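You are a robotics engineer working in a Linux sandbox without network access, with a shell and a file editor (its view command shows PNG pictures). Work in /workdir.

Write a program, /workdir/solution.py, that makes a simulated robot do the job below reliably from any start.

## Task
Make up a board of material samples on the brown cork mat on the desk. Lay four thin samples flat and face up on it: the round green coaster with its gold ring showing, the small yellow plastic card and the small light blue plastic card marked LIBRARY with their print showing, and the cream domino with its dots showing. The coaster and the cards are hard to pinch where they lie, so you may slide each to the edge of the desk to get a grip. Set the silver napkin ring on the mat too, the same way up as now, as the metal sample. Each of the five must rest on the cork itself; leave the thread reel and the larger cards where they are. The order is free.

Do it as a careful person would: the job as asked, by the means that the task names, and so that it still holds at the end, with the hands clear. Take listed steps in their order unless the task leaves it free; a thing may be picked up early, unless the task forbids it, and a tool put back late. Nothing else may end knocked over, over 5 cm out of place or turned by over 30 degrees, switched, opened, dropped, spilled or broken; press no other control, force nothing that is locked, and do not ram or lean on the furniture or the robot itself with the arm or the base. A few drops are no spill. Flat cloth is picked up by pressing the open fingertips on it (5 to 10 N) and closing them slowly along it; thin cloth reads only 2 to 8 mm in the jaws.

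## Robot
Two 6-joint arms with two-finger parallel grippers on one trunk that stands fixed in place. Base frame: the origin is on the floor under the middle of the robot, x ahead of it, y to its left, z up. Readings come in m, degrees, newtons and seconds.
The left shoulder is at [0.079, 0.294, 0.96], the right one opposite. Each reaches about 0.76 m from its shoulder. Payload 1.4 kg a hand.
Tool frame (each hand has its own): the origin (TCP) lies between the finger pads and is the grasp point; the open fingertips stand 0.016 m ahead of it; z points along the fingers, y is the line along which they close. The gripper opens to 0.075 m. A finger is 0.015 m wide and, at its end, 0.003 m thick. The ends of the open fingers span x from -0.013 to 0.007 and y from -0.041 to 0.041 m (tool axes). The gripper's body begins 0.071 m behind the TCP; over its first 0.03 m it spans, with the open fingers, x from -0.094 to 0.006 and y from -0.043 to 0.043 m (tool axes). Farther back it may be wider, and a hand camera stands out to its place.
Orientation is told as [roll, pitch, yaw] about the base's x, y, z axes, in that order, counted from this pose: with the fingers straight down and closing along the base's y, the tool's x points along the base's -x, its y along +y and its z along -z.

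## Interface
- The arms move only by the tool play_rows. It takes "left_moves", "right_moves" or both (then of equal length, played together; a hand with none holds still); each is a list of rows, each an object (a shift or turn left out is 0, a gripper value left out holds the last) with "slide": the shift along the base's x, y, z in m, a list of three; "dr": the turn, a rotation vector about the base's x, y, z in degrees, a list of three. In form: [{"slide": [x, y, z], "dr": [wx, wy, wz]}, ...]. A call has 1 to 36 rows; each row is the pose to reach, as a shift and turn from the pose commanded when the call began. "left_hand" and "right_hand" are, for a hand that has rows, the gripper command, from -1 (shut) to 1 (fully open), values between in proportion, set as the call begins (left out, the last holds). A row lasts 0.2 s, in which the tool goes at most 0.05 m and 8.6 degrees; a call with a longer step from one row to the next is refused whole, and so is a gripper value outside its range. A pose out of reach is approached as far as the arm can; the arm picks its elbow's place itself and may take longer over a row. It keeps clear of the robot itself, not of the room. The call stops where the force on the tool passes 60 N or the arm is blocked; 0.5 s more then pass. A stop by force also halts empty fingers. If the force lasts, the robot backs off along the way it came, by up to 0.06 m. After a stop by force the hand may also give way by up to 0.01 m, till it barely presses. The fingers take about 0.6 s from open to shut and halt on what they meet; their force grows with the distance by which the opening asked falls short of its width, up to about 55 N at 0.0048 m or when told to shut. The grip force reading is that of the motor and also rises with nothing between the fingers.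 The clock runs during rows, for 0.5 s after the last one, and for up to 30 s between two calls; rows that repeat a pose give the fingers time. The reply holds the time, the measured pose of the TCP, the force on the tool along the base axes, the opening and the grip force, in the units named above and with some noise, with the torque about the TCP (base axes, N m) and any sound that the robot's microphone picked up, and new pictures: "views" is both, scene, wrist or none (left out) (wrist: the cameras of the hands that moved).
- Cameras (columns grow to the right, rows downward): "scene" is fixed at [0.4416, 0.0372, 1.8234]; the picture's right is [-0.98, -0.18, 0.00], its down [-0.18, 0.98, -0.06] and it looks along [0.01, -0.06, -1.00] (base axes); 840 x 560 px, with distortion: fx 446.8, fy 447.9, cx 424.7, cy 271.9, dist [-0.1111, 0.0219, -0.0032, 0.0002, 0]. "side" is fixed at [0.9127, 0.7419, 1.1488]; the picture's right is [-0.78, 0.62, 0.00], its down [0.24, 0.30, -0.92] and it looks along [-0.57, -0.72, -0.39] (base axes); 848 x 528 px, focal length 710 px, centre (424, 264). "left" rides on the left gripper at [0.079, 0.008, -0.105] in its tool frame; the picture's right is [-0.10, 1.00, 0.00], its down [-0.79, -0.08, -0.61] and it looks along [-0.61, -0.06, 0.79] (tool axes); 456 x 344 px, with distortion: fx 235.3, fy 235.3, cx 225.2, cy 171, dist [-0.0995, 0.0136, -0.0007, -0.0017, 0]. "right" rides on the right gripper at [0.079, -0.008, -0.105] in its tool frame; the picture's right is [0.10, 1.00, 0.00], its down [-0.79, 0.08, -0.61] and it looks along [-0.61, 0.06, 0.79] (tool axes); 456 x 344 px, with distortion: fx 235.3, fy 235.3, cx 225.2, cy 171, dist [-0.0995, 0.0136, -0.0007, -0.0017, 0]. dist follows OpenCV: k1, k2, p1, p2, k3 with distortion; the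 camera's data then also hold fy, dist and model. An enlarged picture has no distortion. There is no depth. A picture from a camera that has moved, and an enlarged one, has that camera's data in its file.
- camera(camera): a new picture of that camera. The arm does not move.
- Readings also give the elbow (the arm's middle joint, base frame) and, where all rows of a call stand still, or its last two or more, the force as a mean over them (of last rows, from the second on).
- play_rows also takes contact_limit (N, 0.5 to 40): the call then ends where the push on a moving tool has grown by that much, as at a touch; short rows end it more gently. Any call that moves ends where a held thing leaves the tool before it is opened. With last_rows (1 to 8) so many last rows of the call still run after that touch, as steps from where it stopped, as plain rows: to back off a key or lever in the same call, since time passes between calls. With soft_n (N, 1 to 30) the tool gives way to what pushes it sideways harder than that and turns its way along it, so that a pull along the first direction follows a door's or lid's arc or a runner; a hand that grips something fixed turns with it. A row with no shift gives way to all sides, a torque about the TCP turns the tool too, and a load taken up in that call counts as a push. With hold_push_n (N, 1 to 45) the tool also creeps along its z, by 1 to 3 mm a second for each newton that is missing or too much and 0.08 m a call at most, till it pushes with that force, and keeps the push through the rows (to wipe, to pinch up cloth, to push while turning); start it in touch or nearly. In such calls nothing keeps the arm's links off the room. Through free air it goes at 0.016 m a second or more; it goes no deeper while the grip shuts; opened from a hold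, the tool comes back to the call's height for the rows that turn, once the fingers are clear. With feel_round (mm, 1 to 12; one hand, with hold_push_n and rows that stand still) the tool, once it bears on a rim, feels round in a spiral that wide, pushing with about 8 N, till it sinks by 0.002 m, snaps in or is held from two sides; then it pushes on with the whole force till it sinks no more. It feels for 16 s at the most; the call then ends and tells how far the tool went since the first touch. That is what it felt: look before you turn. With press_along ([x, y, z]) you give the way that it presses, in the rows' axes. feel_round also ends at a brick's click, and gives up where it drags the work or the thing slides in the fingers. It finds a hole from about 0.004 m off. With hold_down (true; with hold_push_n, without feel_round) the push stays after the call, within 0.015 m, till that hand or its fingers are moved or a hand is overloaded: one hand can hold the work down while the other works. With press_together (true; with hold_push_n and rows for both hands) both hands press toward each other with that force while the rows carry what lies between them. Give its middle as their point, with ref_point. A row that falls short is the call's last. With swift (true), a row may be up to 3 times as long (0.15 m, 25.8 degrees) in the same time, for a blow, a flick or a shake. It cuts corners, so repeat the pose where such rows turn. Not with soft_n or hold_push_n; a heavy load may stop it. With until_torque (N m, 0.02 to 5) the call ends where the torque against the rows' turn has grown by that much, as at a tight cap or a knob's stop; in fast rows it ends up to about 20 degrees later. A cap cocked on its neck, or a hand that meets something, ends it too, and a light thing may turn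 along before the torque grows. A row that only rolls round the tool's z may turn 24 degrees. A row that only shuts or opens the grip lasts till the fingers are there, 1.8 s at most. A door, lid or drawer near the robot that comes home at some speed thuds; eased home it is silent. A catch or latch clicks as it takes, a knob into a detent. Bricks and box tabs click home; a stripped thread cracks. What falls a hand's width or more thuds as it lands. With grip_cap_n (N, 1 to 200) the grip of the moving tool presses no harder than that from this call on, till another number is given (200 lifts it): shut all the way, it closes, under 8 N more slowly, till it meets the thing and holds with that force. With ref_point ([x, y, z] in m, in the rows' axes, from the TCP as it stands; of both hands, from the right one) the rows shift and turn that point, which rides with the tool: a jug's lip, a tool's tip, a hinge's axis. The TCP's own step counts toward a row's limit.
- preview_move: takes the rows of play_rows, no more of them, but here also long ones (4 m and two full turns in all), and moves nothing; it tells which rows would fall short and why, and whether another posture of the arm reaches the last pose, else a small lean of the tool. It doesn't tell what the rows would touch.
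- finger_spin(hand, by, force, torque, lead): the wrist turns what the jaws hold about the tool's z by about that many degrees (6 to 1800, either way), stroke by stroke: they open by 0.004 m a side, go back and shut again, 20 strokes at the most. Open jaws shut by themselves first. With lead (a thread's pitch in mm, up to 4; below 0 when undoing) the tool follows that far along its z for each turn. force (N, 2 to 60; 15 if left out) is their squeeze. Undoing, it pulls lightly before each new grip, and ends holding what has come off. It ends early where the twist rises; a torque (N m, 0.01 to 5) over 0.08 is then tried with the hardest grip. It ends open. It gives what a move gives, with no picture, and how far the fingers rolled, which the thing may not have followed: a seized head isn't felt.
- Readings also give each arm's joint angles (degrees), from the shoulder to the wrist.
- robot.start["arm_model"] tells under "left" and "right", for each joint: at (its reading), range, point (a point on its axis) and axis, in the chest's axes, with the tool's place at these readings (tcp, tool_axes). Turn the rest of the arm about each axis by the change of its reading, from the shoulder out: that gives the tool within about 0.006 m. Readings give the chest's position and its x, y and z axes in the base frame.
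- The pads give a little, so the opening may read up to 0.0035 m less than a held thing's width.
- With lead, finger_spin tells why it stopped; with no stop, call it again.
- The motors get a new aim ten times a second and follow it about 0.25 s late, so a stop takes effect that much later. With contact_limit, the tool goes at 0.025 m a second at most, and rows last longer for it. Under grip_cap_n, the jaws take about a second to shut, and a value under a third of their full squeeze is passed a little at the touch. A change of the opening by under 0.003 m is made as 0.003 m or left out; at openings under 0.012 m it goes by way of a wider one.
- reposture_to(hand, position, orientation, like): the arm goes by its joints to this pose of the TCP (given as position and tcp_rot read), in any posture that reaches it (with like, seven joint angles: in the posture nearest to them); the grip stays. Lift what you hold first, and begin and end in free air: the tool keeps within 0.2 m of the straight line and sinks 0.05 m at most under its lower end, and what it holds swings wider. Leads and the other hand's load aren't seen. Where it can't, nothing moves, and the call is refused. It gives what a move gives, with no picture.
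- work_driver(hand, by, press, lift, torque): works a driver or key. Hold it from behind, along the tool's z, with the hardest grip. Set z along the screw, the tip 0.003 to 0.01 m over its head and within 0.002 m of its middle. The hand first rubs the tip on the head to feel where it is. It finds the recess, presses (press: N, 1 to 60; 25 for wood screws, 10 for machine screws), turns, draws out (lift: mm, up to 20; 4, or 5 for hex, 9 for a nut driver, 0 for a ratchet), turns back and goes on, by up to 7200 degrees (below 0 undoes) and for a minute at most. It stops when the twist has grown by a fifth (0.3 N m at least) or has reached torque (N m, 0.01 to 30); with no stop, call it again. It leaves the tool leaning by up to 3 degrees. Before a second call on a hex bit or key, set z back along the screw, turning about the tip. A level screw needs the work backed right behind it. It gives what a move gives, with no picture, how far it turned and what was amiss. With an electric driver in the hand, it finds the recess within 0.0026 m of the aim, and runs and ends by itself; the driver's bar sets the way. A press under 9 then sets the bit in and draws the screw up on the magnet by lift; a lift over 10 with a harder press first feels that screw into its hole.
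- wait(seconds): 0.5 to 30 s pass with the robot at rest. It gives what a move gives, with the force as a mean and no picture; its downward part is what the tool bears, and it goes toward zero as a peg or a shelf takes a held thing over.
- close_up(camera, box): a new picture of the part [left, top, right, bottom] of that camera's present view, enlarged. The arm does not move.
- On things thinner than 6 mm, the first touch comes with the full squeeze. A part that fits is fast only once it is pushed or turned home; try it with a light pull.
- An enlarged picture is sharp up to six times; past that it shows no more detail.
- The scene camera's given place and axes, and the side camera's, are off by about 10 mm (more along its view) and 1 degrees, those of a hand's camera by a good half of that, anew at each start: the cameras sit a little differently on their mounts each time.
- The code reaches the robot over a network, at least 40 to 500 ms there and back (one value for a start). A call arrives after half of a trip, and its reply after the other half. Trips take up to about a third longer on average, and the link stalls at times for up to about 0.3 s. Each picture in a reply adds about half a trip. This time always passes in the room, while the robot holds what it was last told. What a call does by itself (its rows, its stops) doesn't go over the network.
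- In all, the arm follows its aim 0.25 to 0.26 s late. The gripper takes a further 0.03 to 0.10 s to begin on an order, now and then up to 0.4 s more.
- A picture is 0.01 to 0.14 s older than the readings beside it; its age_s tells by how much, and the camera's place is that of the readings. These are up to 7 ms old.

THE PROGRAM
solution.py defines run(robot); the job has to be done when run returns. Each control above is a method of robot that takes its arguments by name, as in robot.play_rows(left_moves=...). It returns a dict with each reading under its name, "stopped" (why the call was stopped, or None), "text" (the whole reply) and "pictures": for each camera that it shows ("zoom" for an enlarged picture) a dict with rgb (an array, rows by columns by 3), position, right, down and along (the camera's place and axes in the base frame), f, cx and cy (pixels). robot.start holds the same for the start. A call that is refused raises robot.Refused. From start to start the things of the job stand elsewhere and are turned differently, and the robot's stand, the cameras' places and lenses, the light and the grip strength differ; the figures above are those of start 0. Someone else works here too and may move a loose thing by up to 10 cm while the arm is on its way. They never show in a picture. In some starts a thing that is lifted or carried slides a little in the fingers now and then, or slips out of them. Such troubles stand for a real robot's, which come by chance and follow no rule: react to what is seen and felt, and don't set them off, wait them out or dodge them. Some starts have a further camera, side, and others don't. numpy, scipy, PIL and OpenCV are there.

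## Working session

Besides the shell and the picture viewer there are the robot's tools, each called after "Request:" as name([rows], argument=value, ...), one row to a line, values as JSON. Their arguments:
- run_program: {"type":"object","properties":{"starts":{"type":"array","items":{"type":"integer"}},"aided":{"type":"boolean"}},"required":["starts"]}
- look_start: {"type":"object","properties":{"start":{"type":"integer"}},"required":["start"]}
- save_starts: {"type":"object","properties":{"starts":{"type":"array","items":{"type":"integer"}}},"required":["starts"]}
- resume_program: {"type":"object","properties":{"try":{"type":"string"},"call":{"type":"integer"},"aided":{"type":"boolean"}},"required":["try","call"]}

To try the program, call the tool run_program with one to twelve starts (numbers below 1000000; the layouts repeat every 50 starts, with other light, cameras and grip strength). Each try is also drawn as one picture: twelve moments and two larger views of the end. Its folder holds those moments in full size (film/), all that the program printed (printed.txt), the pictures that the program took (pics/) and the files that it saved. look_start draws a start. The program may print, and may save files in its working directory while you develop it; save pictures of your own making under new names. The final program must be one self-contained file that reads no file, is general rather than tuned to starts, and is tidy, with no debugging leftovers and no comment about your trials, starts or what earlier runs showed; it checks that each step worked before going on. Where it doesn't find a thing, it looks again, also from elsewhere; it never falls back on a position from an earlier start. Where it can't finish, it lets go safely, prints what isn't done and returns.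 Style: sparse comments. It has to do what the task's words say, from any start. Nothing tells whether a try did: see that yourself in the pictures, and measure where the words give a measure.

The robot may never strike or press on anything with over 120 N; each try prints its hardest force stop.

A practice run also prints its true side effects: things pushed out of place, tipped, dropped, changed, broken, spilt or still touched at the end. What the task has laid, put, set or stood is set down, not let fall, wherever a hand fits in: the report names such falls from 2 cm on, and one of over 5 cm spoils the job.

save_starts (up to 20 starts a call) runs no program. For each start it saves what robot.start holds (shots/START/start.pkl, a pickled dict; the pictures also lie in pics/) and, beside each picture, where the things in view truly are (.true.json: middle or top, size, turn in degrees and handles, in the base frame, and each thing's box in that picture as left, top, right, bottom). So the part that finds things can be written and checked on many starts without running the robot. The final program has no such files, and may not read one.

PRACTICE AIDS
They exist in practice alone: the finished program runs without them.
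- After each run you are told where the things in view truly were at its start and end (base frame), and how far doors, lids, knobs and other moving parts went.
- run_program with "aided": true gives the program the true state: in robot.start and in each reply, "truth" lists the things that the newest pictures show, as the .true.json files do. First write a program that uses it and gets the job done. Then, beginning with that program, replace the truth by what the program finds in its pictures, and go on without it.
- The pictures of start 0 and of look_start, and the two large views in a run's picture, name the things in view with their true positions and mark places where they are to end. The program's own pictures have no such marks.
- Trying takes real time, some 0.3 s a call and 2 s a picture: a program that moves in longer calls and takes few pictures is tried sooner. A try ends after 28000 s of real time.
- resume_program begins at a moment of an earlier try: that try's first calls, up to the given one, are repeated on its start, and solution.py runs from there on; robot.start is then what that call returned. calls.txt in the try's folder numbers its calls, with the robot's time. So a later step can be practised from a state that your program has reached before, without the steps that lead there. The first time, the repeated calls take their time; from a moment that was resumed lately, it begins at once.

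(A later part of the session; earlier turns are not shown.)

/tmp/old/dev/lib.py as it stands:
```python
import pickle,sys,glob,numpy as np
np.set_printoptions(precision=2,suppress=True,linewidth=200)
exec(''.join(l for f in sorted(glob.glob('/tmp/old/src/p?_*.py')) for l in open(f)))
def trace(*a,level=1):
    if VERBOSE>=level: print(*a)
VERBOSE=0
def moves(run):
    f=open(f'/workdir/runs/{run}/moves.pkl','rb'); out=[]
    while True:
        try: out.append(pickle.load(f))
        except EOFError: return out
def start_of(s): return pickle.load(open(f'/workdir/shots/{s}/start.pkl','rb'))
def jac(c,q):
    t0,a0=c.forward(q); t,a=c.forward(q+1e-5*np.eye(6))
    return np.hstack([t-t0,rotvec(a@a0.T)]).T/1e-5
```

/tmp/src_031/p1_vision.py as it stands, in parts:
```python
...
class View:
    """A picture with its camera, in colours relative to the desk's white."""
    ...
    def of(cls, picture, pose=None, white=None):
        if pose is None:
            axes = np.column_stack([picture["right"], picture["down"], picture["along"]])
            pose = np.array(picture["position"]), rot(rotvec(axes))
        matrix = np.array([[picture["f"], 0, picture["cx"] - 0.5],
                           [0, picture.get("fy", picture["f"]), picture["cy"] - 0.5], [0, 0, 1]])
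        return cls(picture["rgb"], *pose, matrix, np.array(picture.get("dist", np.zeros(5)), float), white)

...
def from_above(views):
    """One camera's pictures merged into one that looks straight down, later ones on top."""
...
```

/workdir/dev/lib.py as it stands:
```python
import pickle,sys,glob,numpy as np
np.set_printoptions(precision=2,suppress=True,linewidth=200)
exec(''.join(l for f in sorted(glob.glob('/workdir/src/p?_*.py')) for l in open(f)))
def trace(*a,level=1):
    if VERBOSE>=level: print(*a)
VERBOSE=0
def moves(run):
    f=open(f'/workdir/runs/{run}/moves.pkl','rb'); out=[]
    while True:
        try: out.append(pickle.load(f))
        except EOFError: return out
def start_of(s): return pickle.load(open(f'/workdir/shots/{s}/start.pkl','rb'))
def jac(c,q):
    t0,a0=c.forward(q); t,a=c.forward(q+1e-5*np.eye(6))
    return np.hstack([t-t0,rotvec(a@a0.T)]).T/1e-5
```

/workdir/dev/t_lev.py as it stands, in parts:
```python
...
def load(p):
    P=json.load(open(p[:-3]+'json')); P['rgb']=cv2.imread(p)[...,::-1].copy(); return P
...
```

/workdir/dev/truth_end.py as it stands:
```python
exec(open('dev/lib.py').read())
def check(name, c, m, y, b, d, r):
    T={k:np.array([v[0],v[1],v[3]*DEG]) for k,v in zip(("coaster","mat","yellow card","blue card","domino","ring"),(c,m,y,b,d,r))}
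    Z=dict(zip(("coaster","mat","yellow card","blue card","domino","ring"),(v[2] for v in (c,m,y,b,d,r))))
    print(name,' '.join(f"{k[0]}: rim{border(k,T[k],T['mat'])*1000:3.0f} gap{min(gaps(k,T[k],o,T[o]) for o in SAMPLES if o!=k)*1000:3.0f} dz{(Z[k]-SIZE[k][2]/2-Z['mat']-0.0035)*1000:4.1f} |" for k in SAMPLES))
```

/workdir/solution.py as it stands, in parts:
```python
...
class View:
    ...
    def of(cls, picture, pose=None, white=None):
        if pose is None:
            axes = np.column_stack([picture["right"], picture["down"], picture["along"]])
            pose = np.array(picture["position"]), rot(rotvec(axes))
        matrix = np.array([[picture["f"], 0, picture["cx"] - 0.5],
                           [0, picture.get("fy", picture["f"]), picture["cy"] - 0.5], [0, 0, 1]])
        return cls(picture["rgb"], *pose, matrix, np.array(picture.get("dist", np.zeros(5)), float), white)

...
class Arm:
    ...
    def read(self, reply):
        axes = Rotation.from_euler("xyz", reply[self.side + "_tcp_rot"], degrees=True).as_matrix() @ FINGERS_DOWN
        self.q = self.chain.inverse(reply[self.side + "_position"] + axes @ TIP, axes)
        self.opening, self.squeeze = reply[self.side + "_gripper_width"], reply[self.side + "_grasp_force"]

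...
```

Request:
run_program(starts=[40,41,42,43,44,45,46,47,48,49])

```text
start 40: the program ran to its end; ended at 484 s after 253 calls; force stops 0; side effects: none; picture: runs/032_start40/film.png
truly, at the start (base frame, m): coaster middle [0.52, -0.153, 0.746], turned -69.0 degrees; cork mat middle [0.576, 0.099, 0.746], turned -3.0 degrees; expired card middle [0.632, -0.286, 0.743], turned 65.0 degrees; expired card middle [0.546, 0.387, 0.743], turned -61.0 degrees; domino middle [0.683, -0.142, 0.747], turned 148.0 degrees; napkin ring middle [0.638, 0.475, 0.757], turned -61.0 degrees
truly, at the end (base frame, m): coaster middle [0.645, 0.056, 0.753], turned -6.0 degrees; cork mat middle [0.576, 0.099, 0.746], turned -4.0 degrees; expired card middle [0.494, 0.14, 0.75], turned 80.0 degrees; expired card middle [0.648, 0.147, 0.75], turned 2.0 degrees; domino middle [0.501, 0.053, 0.754], turned 165.0 degrees; napkin ring middle [0.559, 0.106, 0.764], turned -64.0 degrees
truly, parts that move: battery tester test button slides from 0 (shut) to 2 (open) mm: -0 at the start, -0 to -0 on the way, -0 at the end; laminator power switch turns from 0 (shut) to 20 (open) degrees: 0 at the start, 0 to 0 on the way, 0 at the end; label printer power button slides from 0 (shut) to 2 (open) mm: -0 at the start, -0 to -0 on the way, -0 at the end; label printer clear button slides from 0 (shut) to 2 (open) mm: -0 at the start, -0 to -0 on the way, -0 at the end; label printer z key slides from 0 (shut) to 2 (open) mm: -0 at the start, -0 to -0 on the way, -0 at the end; label printer x key slides from 0 (shut) to 2 (open) mm: -0 at the start, -0 to -0 on the way, -0 at the end; label printer c key slides from 0 (shut) to 2 (open) mm: -0 at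 the start, -0 to -0 on the way, -0 at the end; label printer v key slides from 0 (shut) to 2 (open) mm: -0 at the start, -0 to -0 on the way, -0 at the end
Looking again: the coaster isn't where it was.

start 41: the program ran to its end; ended at 599 s after 265 calls; force stops 0; side effects: none; picture: runs/032_start41/film.png
truly, at the start (base frame, m): coaster middle [0.458, -0.12, 0.744], turned -16.0 degrees; cork mat middle [0.496, 0.076, 0.744], turned 175.0 degrees; expired card middle [0.482, -0.347, 0.741], turned -54.0 degrees; expired card middle [0.453, 0.328, 0.741], turned 167.0 degrees; domino middle [0.636, -0.11, 0.745], turned 21.0 degrees; napkin ring middle [0.496, 0.428, 0.755], turned 77.0 degrees; lesson bill middle [0.733, -0.498, 0.741], turned -94.0 degrees; thread reel middle [0.622, -0.202, 0.763], turned -178.0 degrees; rechargeable battery middle [0.675, 0.391, 0.765], turned -88.0 degrees
truly, at the end (base frame, m): coaster middle [0.565, 0.1, 0.751], turned 33.0 degrees; cork mat middle [0.496, 0.076, 0.744], turned 175.0 degrees; expired card middle [0.448, 0.135, 0.748], turned -3.0 degrees; expired card middle [0.444, 0.05, 0.748], turned 175.0 degrees; domino middle [0.515, 0.02, 0.752], turned 82.0 degrees; napkin ring middle [0.575, 0.015, 0.762], turned 41.0 degrees
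truly, parts that move: label printer power button slides from 0 (shut) to 2 (open) mm: -0 at the start, -0 to -0 on the way, -0 at the end; label printer z key slides from 0 (shut) to 2 (open) mm: -0 at the start, -0 to -0 on the way, -0 at the end; label printer x key slides from 0 (shut) to 2 (open) mm: -0 at the start, -0 to -0 on the way, -0 at the end; label printer clear button slides from 0 (shut) to 2 (open) mm: -0 at the start, -0 to -0 on the way, -0 at the end; label printer c key slides from 0 (shut) to 2 (open) mm: -0 at the start, -0 to -0 on the way, -0 at the end; label printer a key slides from 0 (shut) to 2 (open) mm: -0 at the start, -0 to -0 on the way, -0 at the end; label printer v key slides from 0 (shut) to 2 (open) mm: -0 at the start, -0 to -0 on the way, -0 at the end; battery tester test button slides from 0 (shut) to 2 (open) mm: -0 at the start, -0 to -0 on the way, -0 at the end
Looking again: the blue card isn't where it was.

start 42: the program ran to its end; ended at 475 s after 224 calls; force stops 0; side effects: none; picture: runs/032_start42/film.png
truly, at the start (base frame, m): coaster middle [0.535, -0.178, 0.735], turned -163.0 degrees; cork mat middle [0.566, 0.034, 0.736], turned -96.0 degrees; expired card middle [0.544, -0.349, 0.733], turned -31.0 degrees; expired card middle [0.541, 0.292, 0.733], turned -128.0 degrees; domino middle [0.662, -0.22, 0.736], turned -164.0 degrees; napkin ring middle [0.723, 0.371, 0.746], turned 70.0 degrees
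truly, at the end (base frame, m): coaster middle [0.532, -0.029, 0.742], turned -152.0 degrees; cork mat middle [0.565, 0.034, 0.736], turned -96.0 degrees; expired card middle [0.606, 0.049, 0.74], turned -10.0 degrees; expired card middle [0.53, 0.104, 0.74], turned -112.0 degrees; domino middle [0.611, -0.053, 0.743], turned -127.0 degrees; napkin ring middle [0.622, 0.118, 0.753], turned 64.0 degrees
truly, parts that move: label printer power button slides from 0 (shut) to 2 (open) mm: -0 at the start, -0 to -0 on the way, -0 at the end; label printer clear button slides from 0 (shut) to 2 (open) mm: -0 at the start, -0 to -0 on the way, -0 at the end; label printer z key slides from 0 (shut) to 2 (open) mm: -0 at the start, -0 to -0 on the way, -0 at the end; label printer x key slides from 0 (shut) to 2 (open) mm: -0 at the start, -0 to -0 on the way, -0 at the end; label printer c key slides from 0 (shut) to 2 (open) mm: -0 at the start, -0 to -0 on the way, -0 at the end; label printer v key slides from 0 (shut) to 2 (open) mm: -0 at the start, -0 to -0 on the way, -0 at the end; label printer b key slides from 0 (shut) to 2 (open) mm: -0 at the start, -0 to -0 on the way, -0 at the end; label printer print button slides from 0 (shut) to 2 (open) mm: -0 at the start, -0 to -0 on the way, -0 at the end

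start 43: the program ran to its end; ended at 528 s after 238 calls; force stops 0; side effects: none; picture: runs/032_start43/film.png
truly, at the start (base frame, m): coaster middle [0.45, -0.221, 0.74], turned 45.0 degrees; cork mat middle [0.58, 0.029, 0.741], turned -93.0 degrees; expired card middle [0.49, -0.389, 0.738], turned 94.0 degrees; expired card middle [0.529, 0.228, 0.738], turned 104.0 degrees; domino middle [0.575, -0.24, 0.741], turned 3.0 degrees; napkin ring middle [0.588, 0.332, 0.751], turned 97.0 degrees
truly, at the end (base frame, m): coaster middle [0.614, -0.038, 0.747], turned 65.0 degrees; cork mat middle [0.578, 0.032, 0.741], turned -93.0 degrees; expired card middle [0.555, 0.117, 0.745], turned 176.0 degrees; expired card middle [0.522, -0.039, 0.745], turned 84.0 degrees; domino middle [0.542, 0.045, 0.748], turned 15.0 degrees; napkin ring middle [0.626, 0.058, 0.758], turned 75.0 degrees
truly, parts that move: label printer power button slides from 0 (shut) to 2 (open) mm: -0 at the start, -0 to -0 on the way, -0 at the end; label printer z key slides from 0 (shut) to 2 (open) mm: -0 at the start, -0 to -0 on the way, -0 at the end; label printer x key slides from 0 (shut) to 2 (open) mm: -0 at the start, -0 to -0 on the way, -0 at the end; label printer a key slides from 0 (shut) to 2 (open) mm: -0 at the start, -0 to -0 on the way, -0 at the end; label printer clear button slides from 0 (shut) to 2 (open) mm: -0 at the start, -0 to -0 on the way, -0 at the end; label printer c key slides from 0 (shut) to 2 (open) mm: -0 at the start, -0 to -0 on the way, -0 at the end; label printer s key slides from 0 (shut) to 2 (open) mm: -0 at the start, -0 to -0 on the way, -0 at the end; label printer v key slides from 0 (shut) to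 2 (open) mm: -0 at the start, -0 to -0 on the way, -0 at the end

start 44: the program ran to its end; ended at 517 s after 255 calls; force stops 0; side effects: none; picture: runs/032_start44/film.png
truly, at the start (base frame, m): coaster middle [0.529, -0.105, 0.73], turned -67.0 degrees; cork mat middle [0.571, 0.112, 0.73], turned -91.0 degrees; expired card middle [0.534, -0.286, 0.727], turned 161.0 degrees; expired card middle [0.542, 0.428, 0.727], turned -18.0 degrees; domino middle [0.606, -0.208, 0.731], turned -97.0 degrees; napkin ring middle [0.672, 0.278, 0.741], turned 8.0 degrees; rechargeable battery middle [0.765, 0.349, 0.751], turned -91.0 degrees
truly, at the end (base frame, m): coaster middle [0.594, 0.135, 0.737], turned -1.0 degrees; cork mat middle [0.571, 0.112, 0.73], turned -91.0 degrees; expired card middle [0.608, 0.029, 0.734], turned 176.0 degrees; expired card middle [0.515, 0.043, 0.734], turned -94.0 degrees; domino middle [0.511, 0.132, 0.738], turned -75.0 degrees; napkin ring middle [0.516, 0.204, 0.748], turned 6.0 degrees
truly, parts that move: label printer power button slides from 0 (shut) to 2 (open) mm: -0 at the start, -0 to -0 on the way, -0 at the end; label printer z key slides from 0 (shut) to 2 (open) mm: -0 at the start, -0 to -0 on the way, -0 at the end; label printer x key slides from 0 (shut) to 2 (open) mm: -0 at the start, -0 to -0 on the way, -0 at the end; label printer a key slides from 0 (shut) to 2 (open) mm: -0 at the start, -0 to -0 on the way, -0 at the end; label printer s key slides from 0 (shut) to 2 (open) mm: -0 at the start, -0 to -0 on the way, -0 at the end; label printer c key slides from 0 (shut) to 2 (open) mm: -0 at the start, -0 to -0 on the way, -0 at the end; battery tester test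 button slides from 0 (shut) to 2 (open) mm: -0 at the start, -0 to -0 on the way, -0 at the end; label printer clear button slides from 0 (shut) to 2 (open) mm: -0 at the start, -0 to -0 on the way, -0 at the end

start 45: the program ran to its end; ended at 517 s after 255 calls; force stops 0; side effects: none; picture: runs/032_start45/film.png
truly, at the start (base frame, m): coaster middle [0.526, -0.278, 0.736], turned -151.0 degrees; cork mat middle [0.584, 0.099, 0.737], turned -93.0 degrees; expired card middle [0.468, -0.419, 0.734], turned -87.0 degrees; expired card middle [0.581, 0.296, 0.734], turned -38.0 degrees; domino middle [0.549, -0.081, 0.737], turned -23.0 degrees; napkin ring middle [0.623, 0.409, 0.747], turned 161.0 degrees; rechargeable battery middle [0.729, 0.314, 0.758], turned -90.0 degrees
truly, at the end (base frame, m): coaster middle [0.605, 0.142, 0.743], turned -69.0 degrees; cork mat middle [0.583, 0.1, 0.737], turned -93.0 degrees; expired card middle [0.62, 0.027, 0.741], turned -86.0 degrees; expired card middle [0.536, 0.036, 0.741], turned -85.0 degrees; domino middle [0.519, 0.124, 0.744], turned 80.0 degrees; napkin ring middle [0.528, 0.192, 0.754], turned 167.0 degrees
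truly, parts that move: label printer power button slides from 0 (shut) to 2 (open) mm: -0 at the start, -0 to -0 on the way, -0 at the end; label printer z key slides from 0 (shut) to 2 (open) mm: -0 at the start, -0 to -0 on the way, -0 at the end; label printer x key slides from 0 (shut) to 2 (open) mm: -0 at the start, -0 to -0 on the way, -0 at the end; label printer a key slides from 0 (shut) to 2 (open) mm: -0 at the start, -0 to -0 on the way, -0 at the end; label printer clear button slides from 0 (shut) to 2 (open) mm: -0 at the start, -0 to -0 on the way, -0 at the end; label printer c key slides from 0 (shut) to 2 (open) mm: -0 at the start, -0 to -0 on the way, -0 at the end; battery tester test button slides from 0 (shut) to 2 (open) mm: -0 at the start, -0 to -0 on the way, -0 at the end; label printer v key slides from 0 (shut) to 2 (open) mm: -0 at the start, -0 to -0 on the way, -0 at the end

start 46: the program ran to its end; ended at 538 s after 256 calls; force stops 0; side effects: none; picture: runs/032_start46/film.png
truly, at the start (base frame, m): coaster middle [0.447, -0.244, 0.74], turned -164.0 degrees; cork mat middle [0.563, -0.014, 0.74], turned 77.0 degrees; expired card middle [0.439, -0.471, 0.737], turned -63.0 degrees; expired card middle [0.497, 0.215, 0.737], turned 129.0 degrees; domino middle [0.567, -0.277, 0.741], turned 126.0 degrees; napkin ring middle [0.493, 0.301, 0.751], turned 114.0 degrees; thread reel middle [0.617, -0.344, 0.759], turned 176.0 degrees; label printer print button middle [0.715, -0.302, 0.769], slid to -0.0 (shut 0.0, open 0.002); label printer clear button middle [0.72, -0.232, 0.769], slid to -0.0 (shut 0.0, open 0.002)
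truly, at the end (base frame, m): coaster middle [0.58, -0.085, 0.747], turned -153.0 degrees; cork mat middle [0.563, -0.014, 0.74], turned 77.0 degrees; expired card middle [0.611, 0.028, 0.744], turned -6.0 degrees; expired card middle [0.52, 0.013, 0.744], turned 93.0 degrees; domino middle [0.485, -0.081, 0.748], turned -104.0 degrees; napkin ring middle [0.529, 0.092, 0.758], turned 99.0 degrees; thread reel middle [0.617, -0.344, 0.759], turned 176.0 degrees
truly, parts that move: label printer print button slides from 0 (shut) to 2 (open) mm: -0 at the start, -0 to -0 on the way, -0 at the end; label printer clear button slides from 0 (shut) to 2 (open) mm: -0 at the start, -0 to -0 on the way, -0 at the end; label printer power button slides from 0 (shut) to 2 (open) mm: -0 at the start, -0 to -0 on the way, -0 at the end; label printer z key slides from 0 (shut) to 2 (open) mm: -0 at the start, -0 to -0 on the way, -0 at the end; label printer x key slides from 0 (shut) to 2 (open) mm: -0 at the start, -0 to -0 on the way, -0 at the end; label printer a key slides from 0 (shut) to 2 (open) mm: -0 at the start, -0 to -0 on the way, -0 at the end; label printer c key slides from 0 (shut) to 2 (open) mm: -0 at the start, -0 to -0 on the way, -0 at the end; label printer s key slides from 0 (shut) to 2 (open) mm: -0 at the start, -0 to -0 on the way, -0 at the end
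Looking again: the blue card isn't where it was.

start 47: the program ran to its end; ended at 553 s after 266 calls; force stops 0; side effects: none; picture: runs/032_start47/film.png
truly, at the start (base frame, m): coaster middle [0.502, -0.179, 0.735], turned 42.0 degrees; cork mat middle [0.495, 0.133, 0.735], turned -167.0 degrees; expired card middle [0.5, -0.426, 0.732], turned -81.0 degrees; expired card middle [0.585, 0.324, 0.732], turned -36.0 degrees; domino middle [0.631, -0.029, 0.736], turned 75.0 degrees; napkin ring middle [0.445, 0.375, 0.746], turned 96.0 degrees; thread reel middle [0.634, -0.268, 0.754], turned -176.0 degrees
truly, at the end (base frame, m): coaster middle [0.445, 0.096, 0.742], turned 48.0 degrees; cork mat middle [0.495, 0.133, 0.735], turned -167.0 degrees; expired card middle [0.523, 0.113, 0.739], turned -68.0 degrees; expired card middle [0.567, 0.182, 0.739], turned -68.0 degrees; domino middle [0.416, 0.182, 0.743], turned -178.0 degrees; napkin ring middle [0.485, 0.186, 0.753], turned 90.0 degrees
truly, parts that move: battery tester test button slides from 0 (shut) to 2 (open) mm: -0 at the start, -0 to -0 on the way, -0 at the end; label printer power button slides from 0 (shut) to 2 (open) mm: -0 at the start, -0 to -0 on the way, -0 at the end; label printer z key slides from 0 (shut) to 2 (open) mm: -0 at the start, -0 to -0 on the way, -0 at the end; label printer clear button slides from 0 (shut) to 2 (open) mm: -0 at the start, -0 to -0 on the way, -0 at the end; label printer x key slides from 0 (shut) to 2 (open) mm: -0 at the start, -0 to -0 on the way, -0 at the end; label printer c key slides from 0 (shut) to 2 (open) mm: -0 at the start, -0 to -0 on the way, -0 at the end; label printer a key slides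 from 0 (shut) to 2 (open) mm: -0 at the start, -0 to -0 on the way, -0 at the end; label printer v key slides from 0 (shut) to 2 (open) mm: -0 at the start, -0 to -0 on the way, -0 at the end
Looking again: the yellow card isn't where it was.

start 48: the program ran to its end; ended at 515 s after 244 calls; force stops 0; side effects: none; picture: runs/032_start48/film.png
truly, at the start (base frame, m): coaster middle [0.421, -0.254, 0.741], turned 96.0 degrees; cork mat middle [0.49, -0.036, 0.742], turned -13.0 degrees; expired card middle [0.436, -0.399, 0.739], turned -158.0 degrees; expired card middle [0.472, 0.158, 0.739], turned -119.0 degrees; domino middle [0.609, -0.282, 0.742], turned -116.0 degrees; napkin ring middle [0.63, 0.14, 0.752], turned -33.0 degrees; thread reel middle [0.567, -0.374, 0.761], turned 173.0 degrees; label printer print button middle [0.666, -0.335, 0.771], slid to -0.0 (shut 0.0, open 0.002); label printer clear button middle [0.674, -0.265, 0.771], slid to -0.0 (shut 0.0, open 0.002); label printer power button middle [0.683, -0.186, 0.771], slid to -0.0 (shut 0.0, open 0.002); label printer m key middle [0.696, -0.315, 0.771], slid to -0.0 (shut 0.0, open 0.002); label printer n key middle [0.699, -0.295, 0.771], slid to -0.0 (shut 0.0, open 0.002); label printer b key middle [0.701, -0.275, 0.771], slid to -0.0 (shut 0.0, open 0.002); label printer v key middle [0.703, -0.254, 0.771], slid to -0.0 (shut 0.0, open 0.002); label printer c key middle [0.706, -0.234, 0.771], slid to -0.0 (shut 0.0, open 0.002); label printer x key middle [0.708, -0.214, 0.771], slid to -0.0 (shut 0.0, open 0.002)
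truly, at the end (base frame, m): coaster middle [0.453, 0.01, 0.748], turned 108.0 degrees; cork mat middle [0.49, -0.036, 0.742], turned -13.0 degrees; expired card middle [0.565, -0.09, 0.746], turned -104.0 degrees; expired card middle [0.566, -0.004, 0.746], turned 178.0 degrees; domino middle [0.502, -0.082, 0.749], turned -105.0 degrees; napkin ring middle [0.42, -0.075, 0.759], turned -42.0 degrees; thread reel middle [0.567, -0.374, 0.761], turned 173.0 degrees
truly, parts that move: label printer print button slides from 0 (shut) to 2 (open) mm: -0 at the start, -0 to -0 on the way, -0 at the end; label printer clear button slides from 0 (shut) to 2 (open) mm: -0 at the start, -0 to -0 on the way, -0 at the end; label printer power button slides from 0 (shut) to 2 (open) mm: -0 at the start, -0 to -0 on the way, -0 at the end; label printer m key slides from 0 (shut) to 2 (open) mm: -0 at the start, -0 to -0 on the way, -0 at the end; label printer n key slides from 0 (shut) to 2 (open) mm: -0 at the start, -0 to -0 on the way, -0 at the end; label printer b key slides from 0 (shut) to 2 (open) mm: -0 at the start, -0 to -0 on the way, -0 at the end; label printer v key slides from 0 (shut) to 2 (open) mm: -0 at the start, -0 to -0 on the way, -0 at the end; label printer c key slides from 0 (shut) to 2 (open) mm: -0 at the start, -0 to -0 on the way, -0 at the end

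start 49: the program ran to its end; ended at 481 s after 230 calls; force stops 0; side effects: none; picture: runs/032_start49/film.png
truly, at the start (base frame, m): coaster middle [0.569, -0.227, 0.73], turned 117.0 degrees; cork mat middle [0.593, 0.018, 0.73], turned -3.0 degrees; expired card middle [0.513, -0.371, 0.727], turned -163.0 degrees; expired card middle [0.512, 0.362, 0.727], turned 21.0 degrees; domino middle [0.705, -0.172, 0.731], turned 173.0 degrees; napkin ring middle [0.605, 0.331, 0.741], turned -38.0 degrees
truly, at the end (base frame, m): coaster middle [0.533, 0.053, 0.737], turned 139.0 degrees; cork mat middle [0.591, 0.019, 0.73], turned -3.0 degrees; expired card middle [0.66, -0.025, 0.734], turned -171.0 degrees; expired card middle [0.655, 0.049, 0.734], turned 10.0 degrees; domino middle [0.506, -0.036, 0.738], turned -180.0 degrees; napkin ring middle [0.571, -0.024, 0.748], turned -68.0 degrees
truly, parts that move: label printer power button slides from 0 (shut) to 2 (open) mm: -0 at the start, -0 to -0 on the way, -0 at the end; label printer clear button slides from 0 (shut) to 2 (open) mm: -0 at the start, -0 to -0 on the way, -0 at the end; label printer z key slides from 0 (shut) to 2 (open) mm: -0 at the start, -0 to -0 on the way, -0 at the end; label printer x key slides from 0 (shut) to 2 (open) mm: -0 at the start, -0 to -0 on the way, -0 at the end; label printer c key slides from 0 (shut) to 2 (open) mm: -0 at the start, -0 to -0 on the way, -0 at the end; label printer v key slides from 0 (shut) to 2 (open) mm: -0 at the start, -0 to -0 on the way, -0 at the end; label printer b key slides from 0 (shut) to 2 (open) mm: -0 at the start, -0 to -0 on the way, -0 at the end; label printer print button slides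 from 0 (shut) to 2 (open) mm: -0 at the start, -0 to -0 on the way, -0 at the end
Looking again: the coaster isn't where it was.
```

```bash
cd /workdir && python3 - <<'E'
exec(open('dev/truth_end.py').read())
D={40:((0.645,0.056,0.753,-6),(0.576,0.099,0.746,-4),(0.494,0.14,0.75,80),(0.648,0.147,0.75,2),(0.501,0.053,0.754,165),(0.559,0.106,0.764,0)),
41:((0.565,0.1,0.751,33),(0.496,0.076,0.744,175),(0.448,0.135,0.748,-3),(0.444,0.05,0.748,175),(0.515,0.02,0.752,82),(0.575,0.015,0.762,0)),
42:((0.532,-0.029,0.742,0),(0.565,0.034,0.736,-96),(0.606,0.049,0.74,-10),(0.53,0.104,0.74,-112),(0.611,-0.053,0.743,-127),(0.622,0.118,0.753,0)),
43:((0.614,-0.038,0.747,0),(0.578,0.032,0.741,-93),(0.555,0.117,0.745,176),(0.522,-0.039,0.745,84),(0.542,0.045,0.748,15),(0.626,0.058,0.758,0)),
44:((0.594,0.135,0.737,0),(0.571,0.112,0.73,-91),(0.608,0.029,0.734,176),(0.515,0.043,0.734,-94),(0.511,0.132,0.738,-75),(0.516,0.204,0.748,0)),
45:((0.605,0.142,0.743,0),(0.583,0.1,0.737,-93),(0.62,0.027,0.741,-86),(0.536,0.036,0.741,-85),(0.519,0.124,0.744,80),(0.528,0.192,0.754,0)),
46:((0.58,-0.085,0.747,0),(0.563,-0.014,0.74,77),(0.611,0.028,0.744,-6),(0.52,0.013,0.744,93),(0.485,-0.081,0.748,-104),(0.529,0.092,0.758,0)),
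47:((0.445,0.096,0.742,0),(0.495,0.133,0.735,-167),(0.523,0.113,0.739,-68),(0.567,0.182,0.739,-68),(0.416,0.182,0.743,-178),(0.485,0.186,0.753,0)),
48:((0.453,0.01,0.748,0),(0.49,-0.036,0.742,-13),(0.565,-0.09,0.746,-104),(0.566,-0.004,0.746,178),(0.502,-0.082,0.749,-105),(0.42,-0.075,0.759,0)),
49:((0.533,0.053,0.737,0),(0.591,0.019,0.73,-3),(0.66,-0.025,0.734,-171),(0.655,0.049,0.734,10),(0.506,-0.036,0.738,-180),(0.571,-0.024,0.748,0))}
import json
tiles=[]
for s,v in D.items():
    check(s,*v)
    fs=sorted(glob.glob(f'runs/032_start{s}/pics/*.png'))
    last=max(i for i,f in enumerate(fs) if f.endswith('scene.png'))
    best=None
    for f in fs[last+1:]:
        j=json.load(open(f[:-4]+'.json')); im=cv2.imread(f)
        d=np.array(v[1][:3])-j['position']; z=d@j['along']
        uv=np.array([d@j['right'],d@j['down']])/z*j['f']+[j['cx'],j['cy']]
        m=min(*uv,*(np.array(im.shape[1::-1])-uv))
        if best is None or m>best[0]: best=(m,im,uv,j['f']/z)
    _,im,uv,k=best; h=int(0.17*k)
    im=cv2.copyMakeBorder(im,400,400,400,400,cv2.BORDER_CONSTANT); u,w=(uv+400).astype(int)
    t=cv2.resize(im[w-h:w+h,u-h:u+h],(400,400),interpolation=cv2.INTER_AREA); cv2.putText(t,str(s),(8,30),0,1,(0,0,255),2); tiles.append(t)
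tiles+=[np.zeros_like(t)]*2
cv2.imwrite('view/ends032.png',np.vstack([np.hstack(tiles[i:i+4]) for i in (0,4,8)]))
E
md5sum solution.py runs/032_start40/solution.py; cat runs/032_*/printed.txt
```

```text
40 c: rim  9 gap 16 dz 0.5 | y: rim 14 gap 20 dz 0.0 | b: rim 11 gap 16 dz 0.0 | d: rim 27 gap 28 dz 0.5 | r: rim 66 gap 20 dz 0.5 |
41 c: rim 15 gap 15 dz 0.5 | y: rim 12 gap 28 dz 0.0 | b: rim 37 gap 19 dz 0.0 | d: rim 16 gap 19 dz 0.5 | r: rim 18 gap 15 dz 0.5 |
42 c: rim 16 gap 17 dz-0.5 | y: rim 11 gap 17 dz 0.0 | b: rim 15 gap 17 dz 0.0 | d: rim 17 gap 18 dz-0.5 | r: rim 18 gap 21 dz-0.5 |
43 c: rim  7 gap 16 dz-0.5 | y: rim 18 gap 20 dz 0.0 | b: rim 12 gap 16 dz 0.0 | d: rim 32 gap 23 dz-0.5 | r: rim 26 gap 20 dz-0.5 |
44 c: rim 24 gap 21 dz 0.5 | y: rim 12 gap 24 dz 0.0 | b: rim 11 gap 19 dz 0.0 | d: rim 16 gap 19 dz 0.5 | r: rim 16 gap 23 dz 0.5 |
45 c: rim 27 gap 21 dz-0.5 | y: rim 13 gap 25 dz 0.0 | b: rim 18 gap 20 dz 0.0 | d: rim 15 gap 20 dz-0.5 | r: rim 13 gap 21 dz-0.5 |
46 c: rim 14 gap 17 dz 0.5 | y: rim 12 gap 18 dz 0.0 | b: rim  9 gap 13 dz 0.0 | d: rim 21 gap 27 dz 0.5 | r: rim 12 gap 13 dz 0.5 |
47 c: rim 22 gap  4 dz 0.5 | y: rim 23 gap  4 dz 0.0 | b: rim 15 gap 13 dz 0.0 | d: rim 13 gap 23 dz 0.5 | r: rim 18 gap 17 dz 0.5 |
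48 c: rim 10 gap 21 dz-0.5 | y: rim 16 gap 12 dz 0.0 | b: rim 12 gap 12 dz 0.0 | d: rim 28 gap 24 dz-0.5 | r: rim 19 gap 21 dz-0.5 |
49 c: rim 16 gap 15 dz 0.5 | y: rim 11 gap 19 dz 0.0 | b: rim 20 gap 19 dz 0.0 | d: rim 22 gap 18 dz 0.5 | r: rim 28 gap 15 dz 0.5 |
a6f342b3e528275df4192022fff8a268  solution.py
a6f342b3e528275df4192022fff8a268  runs/032_start40/solution.py
Looking again: the coaster isn't where it was.
Looking again: the blue card isn't where it was.
Looking again: the blue card isn't where it was.
Looking again: the yellow card isn't where it was.
Looking again: the coaster isn't where it was.
```

View /workdir/view/ends032.png

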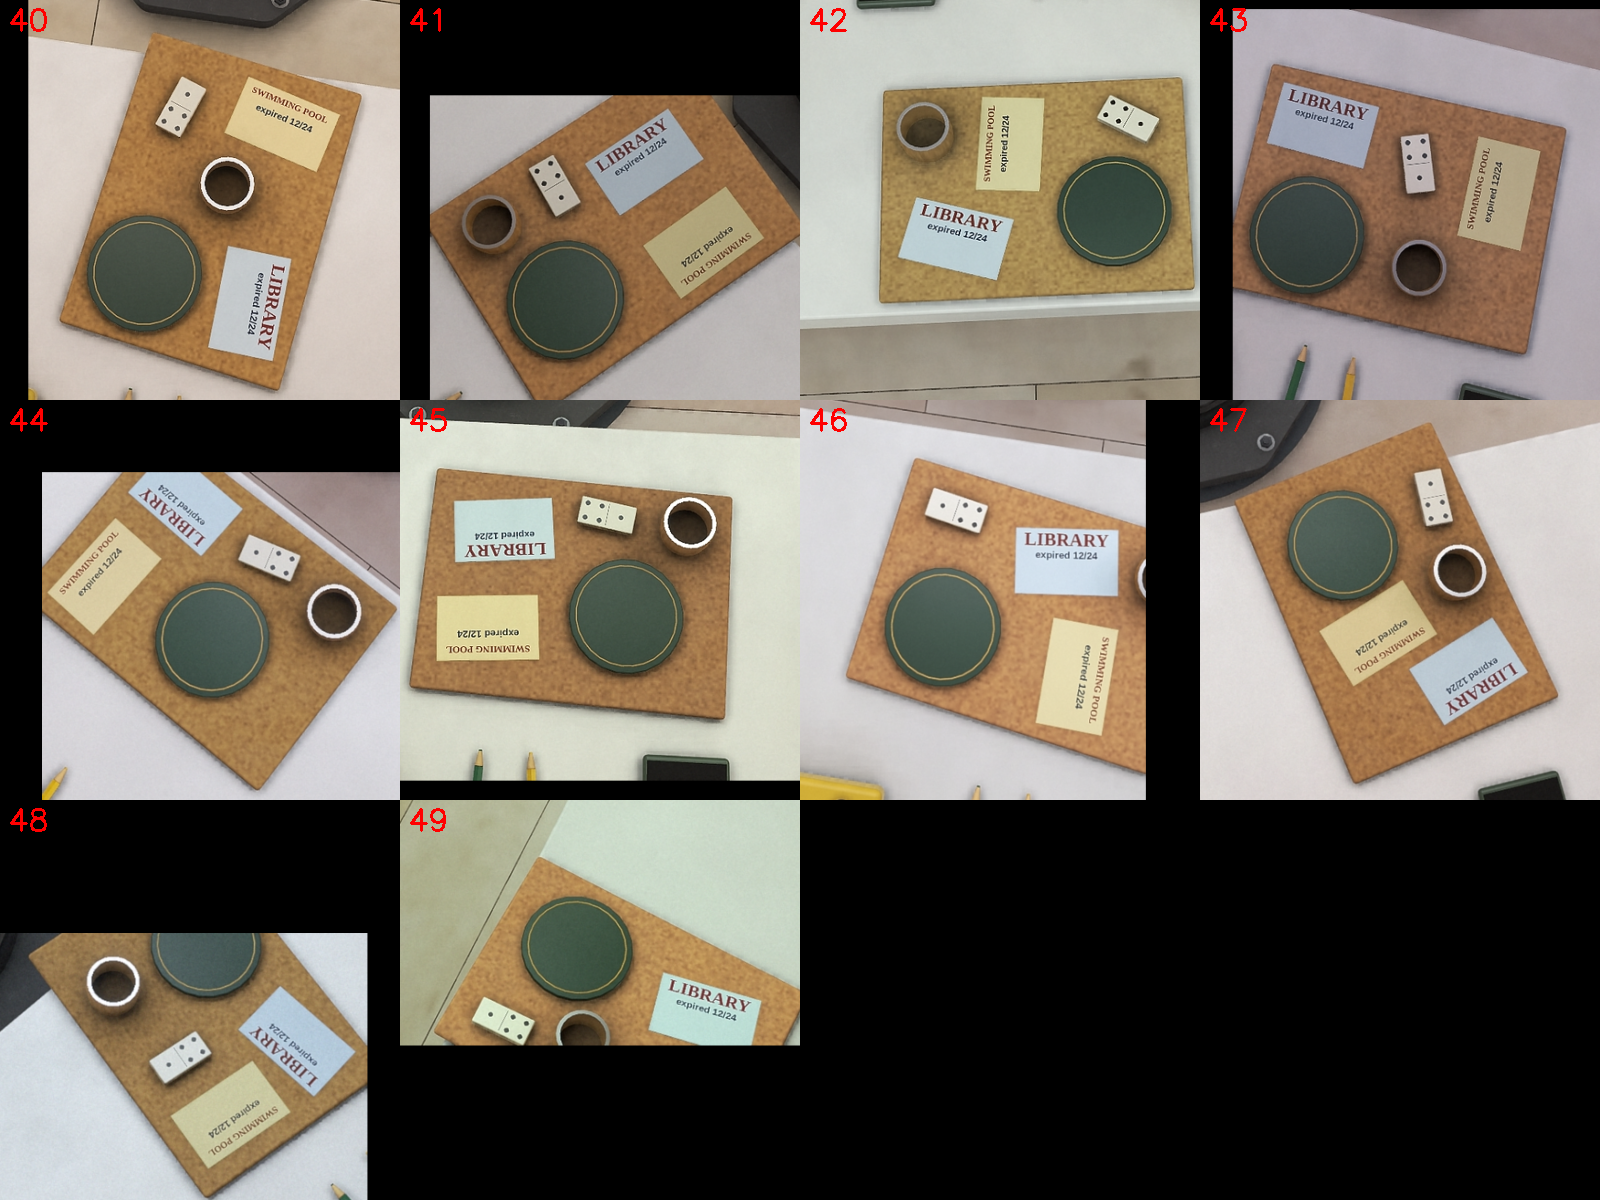

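```bash
cd /workdir && python3 - <<'E'
exec(open('dev/lib.py').read())
import json
def top_of(f):
    j=json.load(open(f[:-4]+'.json')); j['rgb']=cv2.imread(f)[...,::-1].copy()
    return from_above([View.of(j)]).rgb[...,::-1][130:560,120:1320]
cols=[]
for s in (40,41,46,47,49):
    fs=sorted(glob.glob(f'runs/032_start{s}/pics/*scene.png'))[3:]
    ims=[cv2.resize(top_of(f),(360,129),interpolation=cv2.INTER_AREA) for f in fs]
    cv2.putText(ims[0],str(s),(4,24),0,0.8,(0,0,255),2)
    cols.append(ims); print(s,len(ims))
n=max(map(len,cols))
cv2.imwrite('view/again032.png',np.hstack([np.vstack(c+[np.zeros_like(c[0])]*(n-len(c))) for c in cols]))
fs=sorted(glob.glob('runs/032_start49/pics/*.png')); last=max(i for i,f in enumerate(fs) if f.endswith('scene.png'))
ims=[cv2.resize(cv2.imread(f),(510,340),interpolation=cv2.INTER_AREA) for f in fs[last:]]
ims+=[np.zeros_like(ims[0])]*(-len(ims)%3)
cv2.imwrite('view/end49.png',np.vstack([np.hstack(ims[i:i+3]) for i in range(0,len(ims),3)]))
E
```

```text
40 11
41 12
46 12
47 12
49 10
```

View /workdir/view/end49.png

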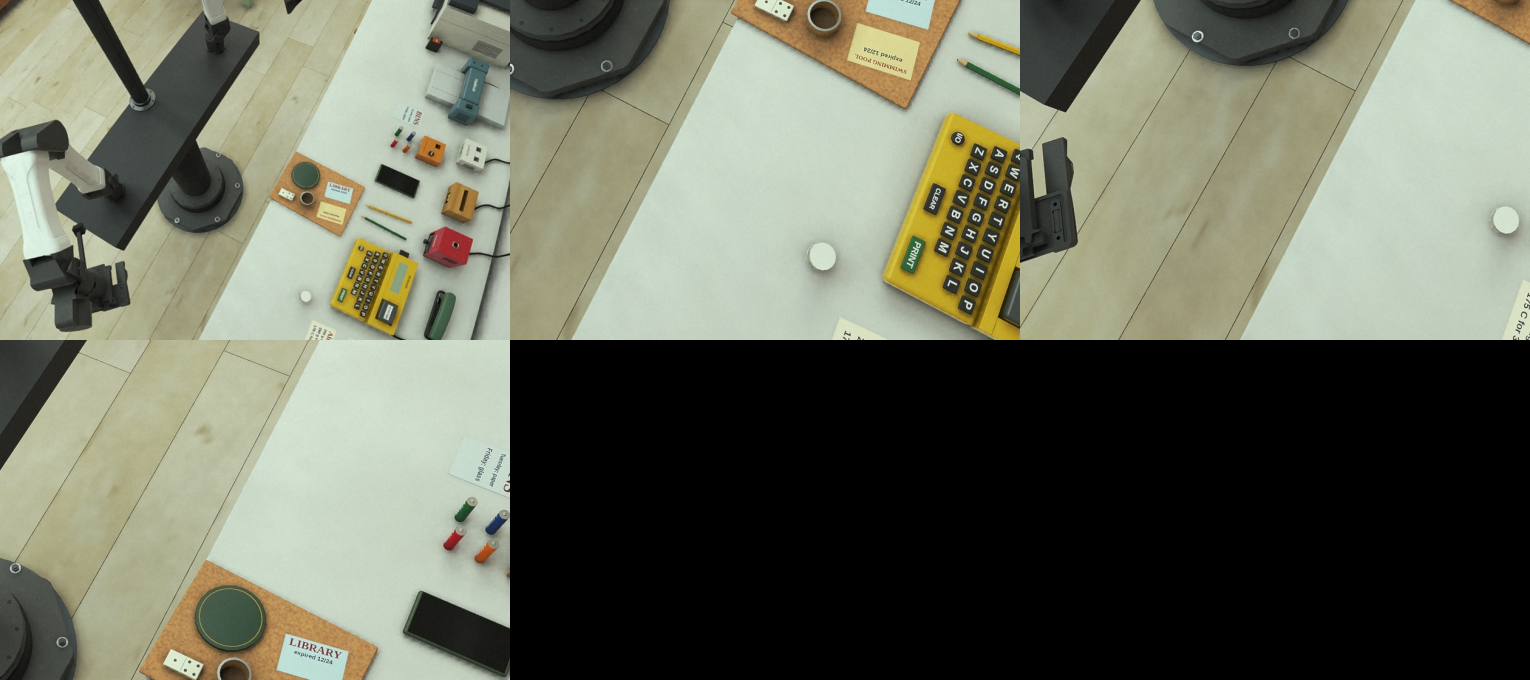

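View /workdir/view/again032.png

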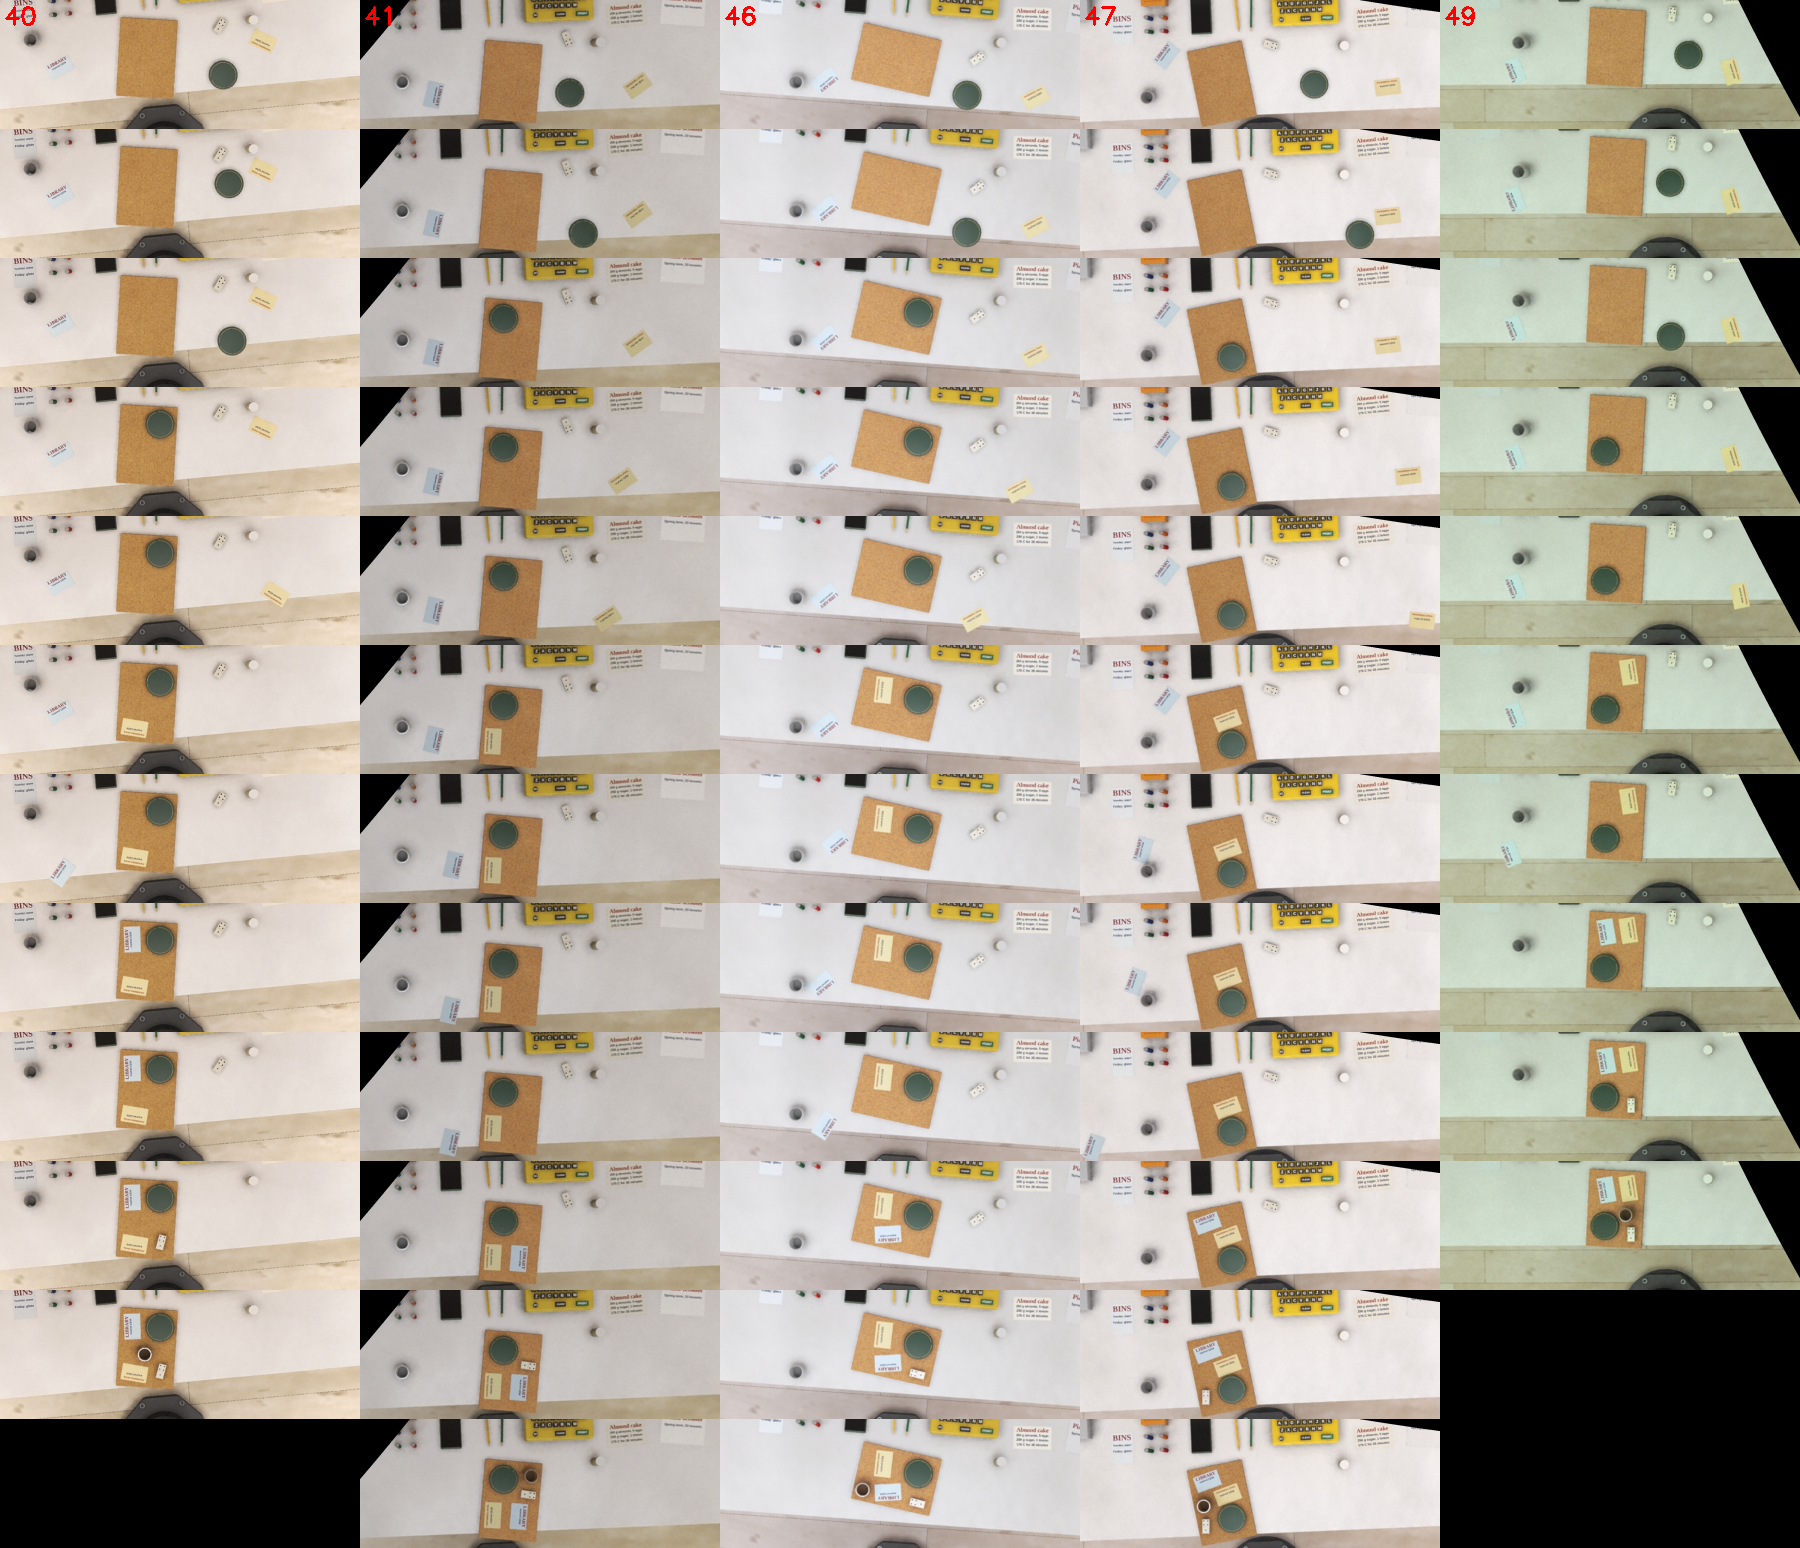

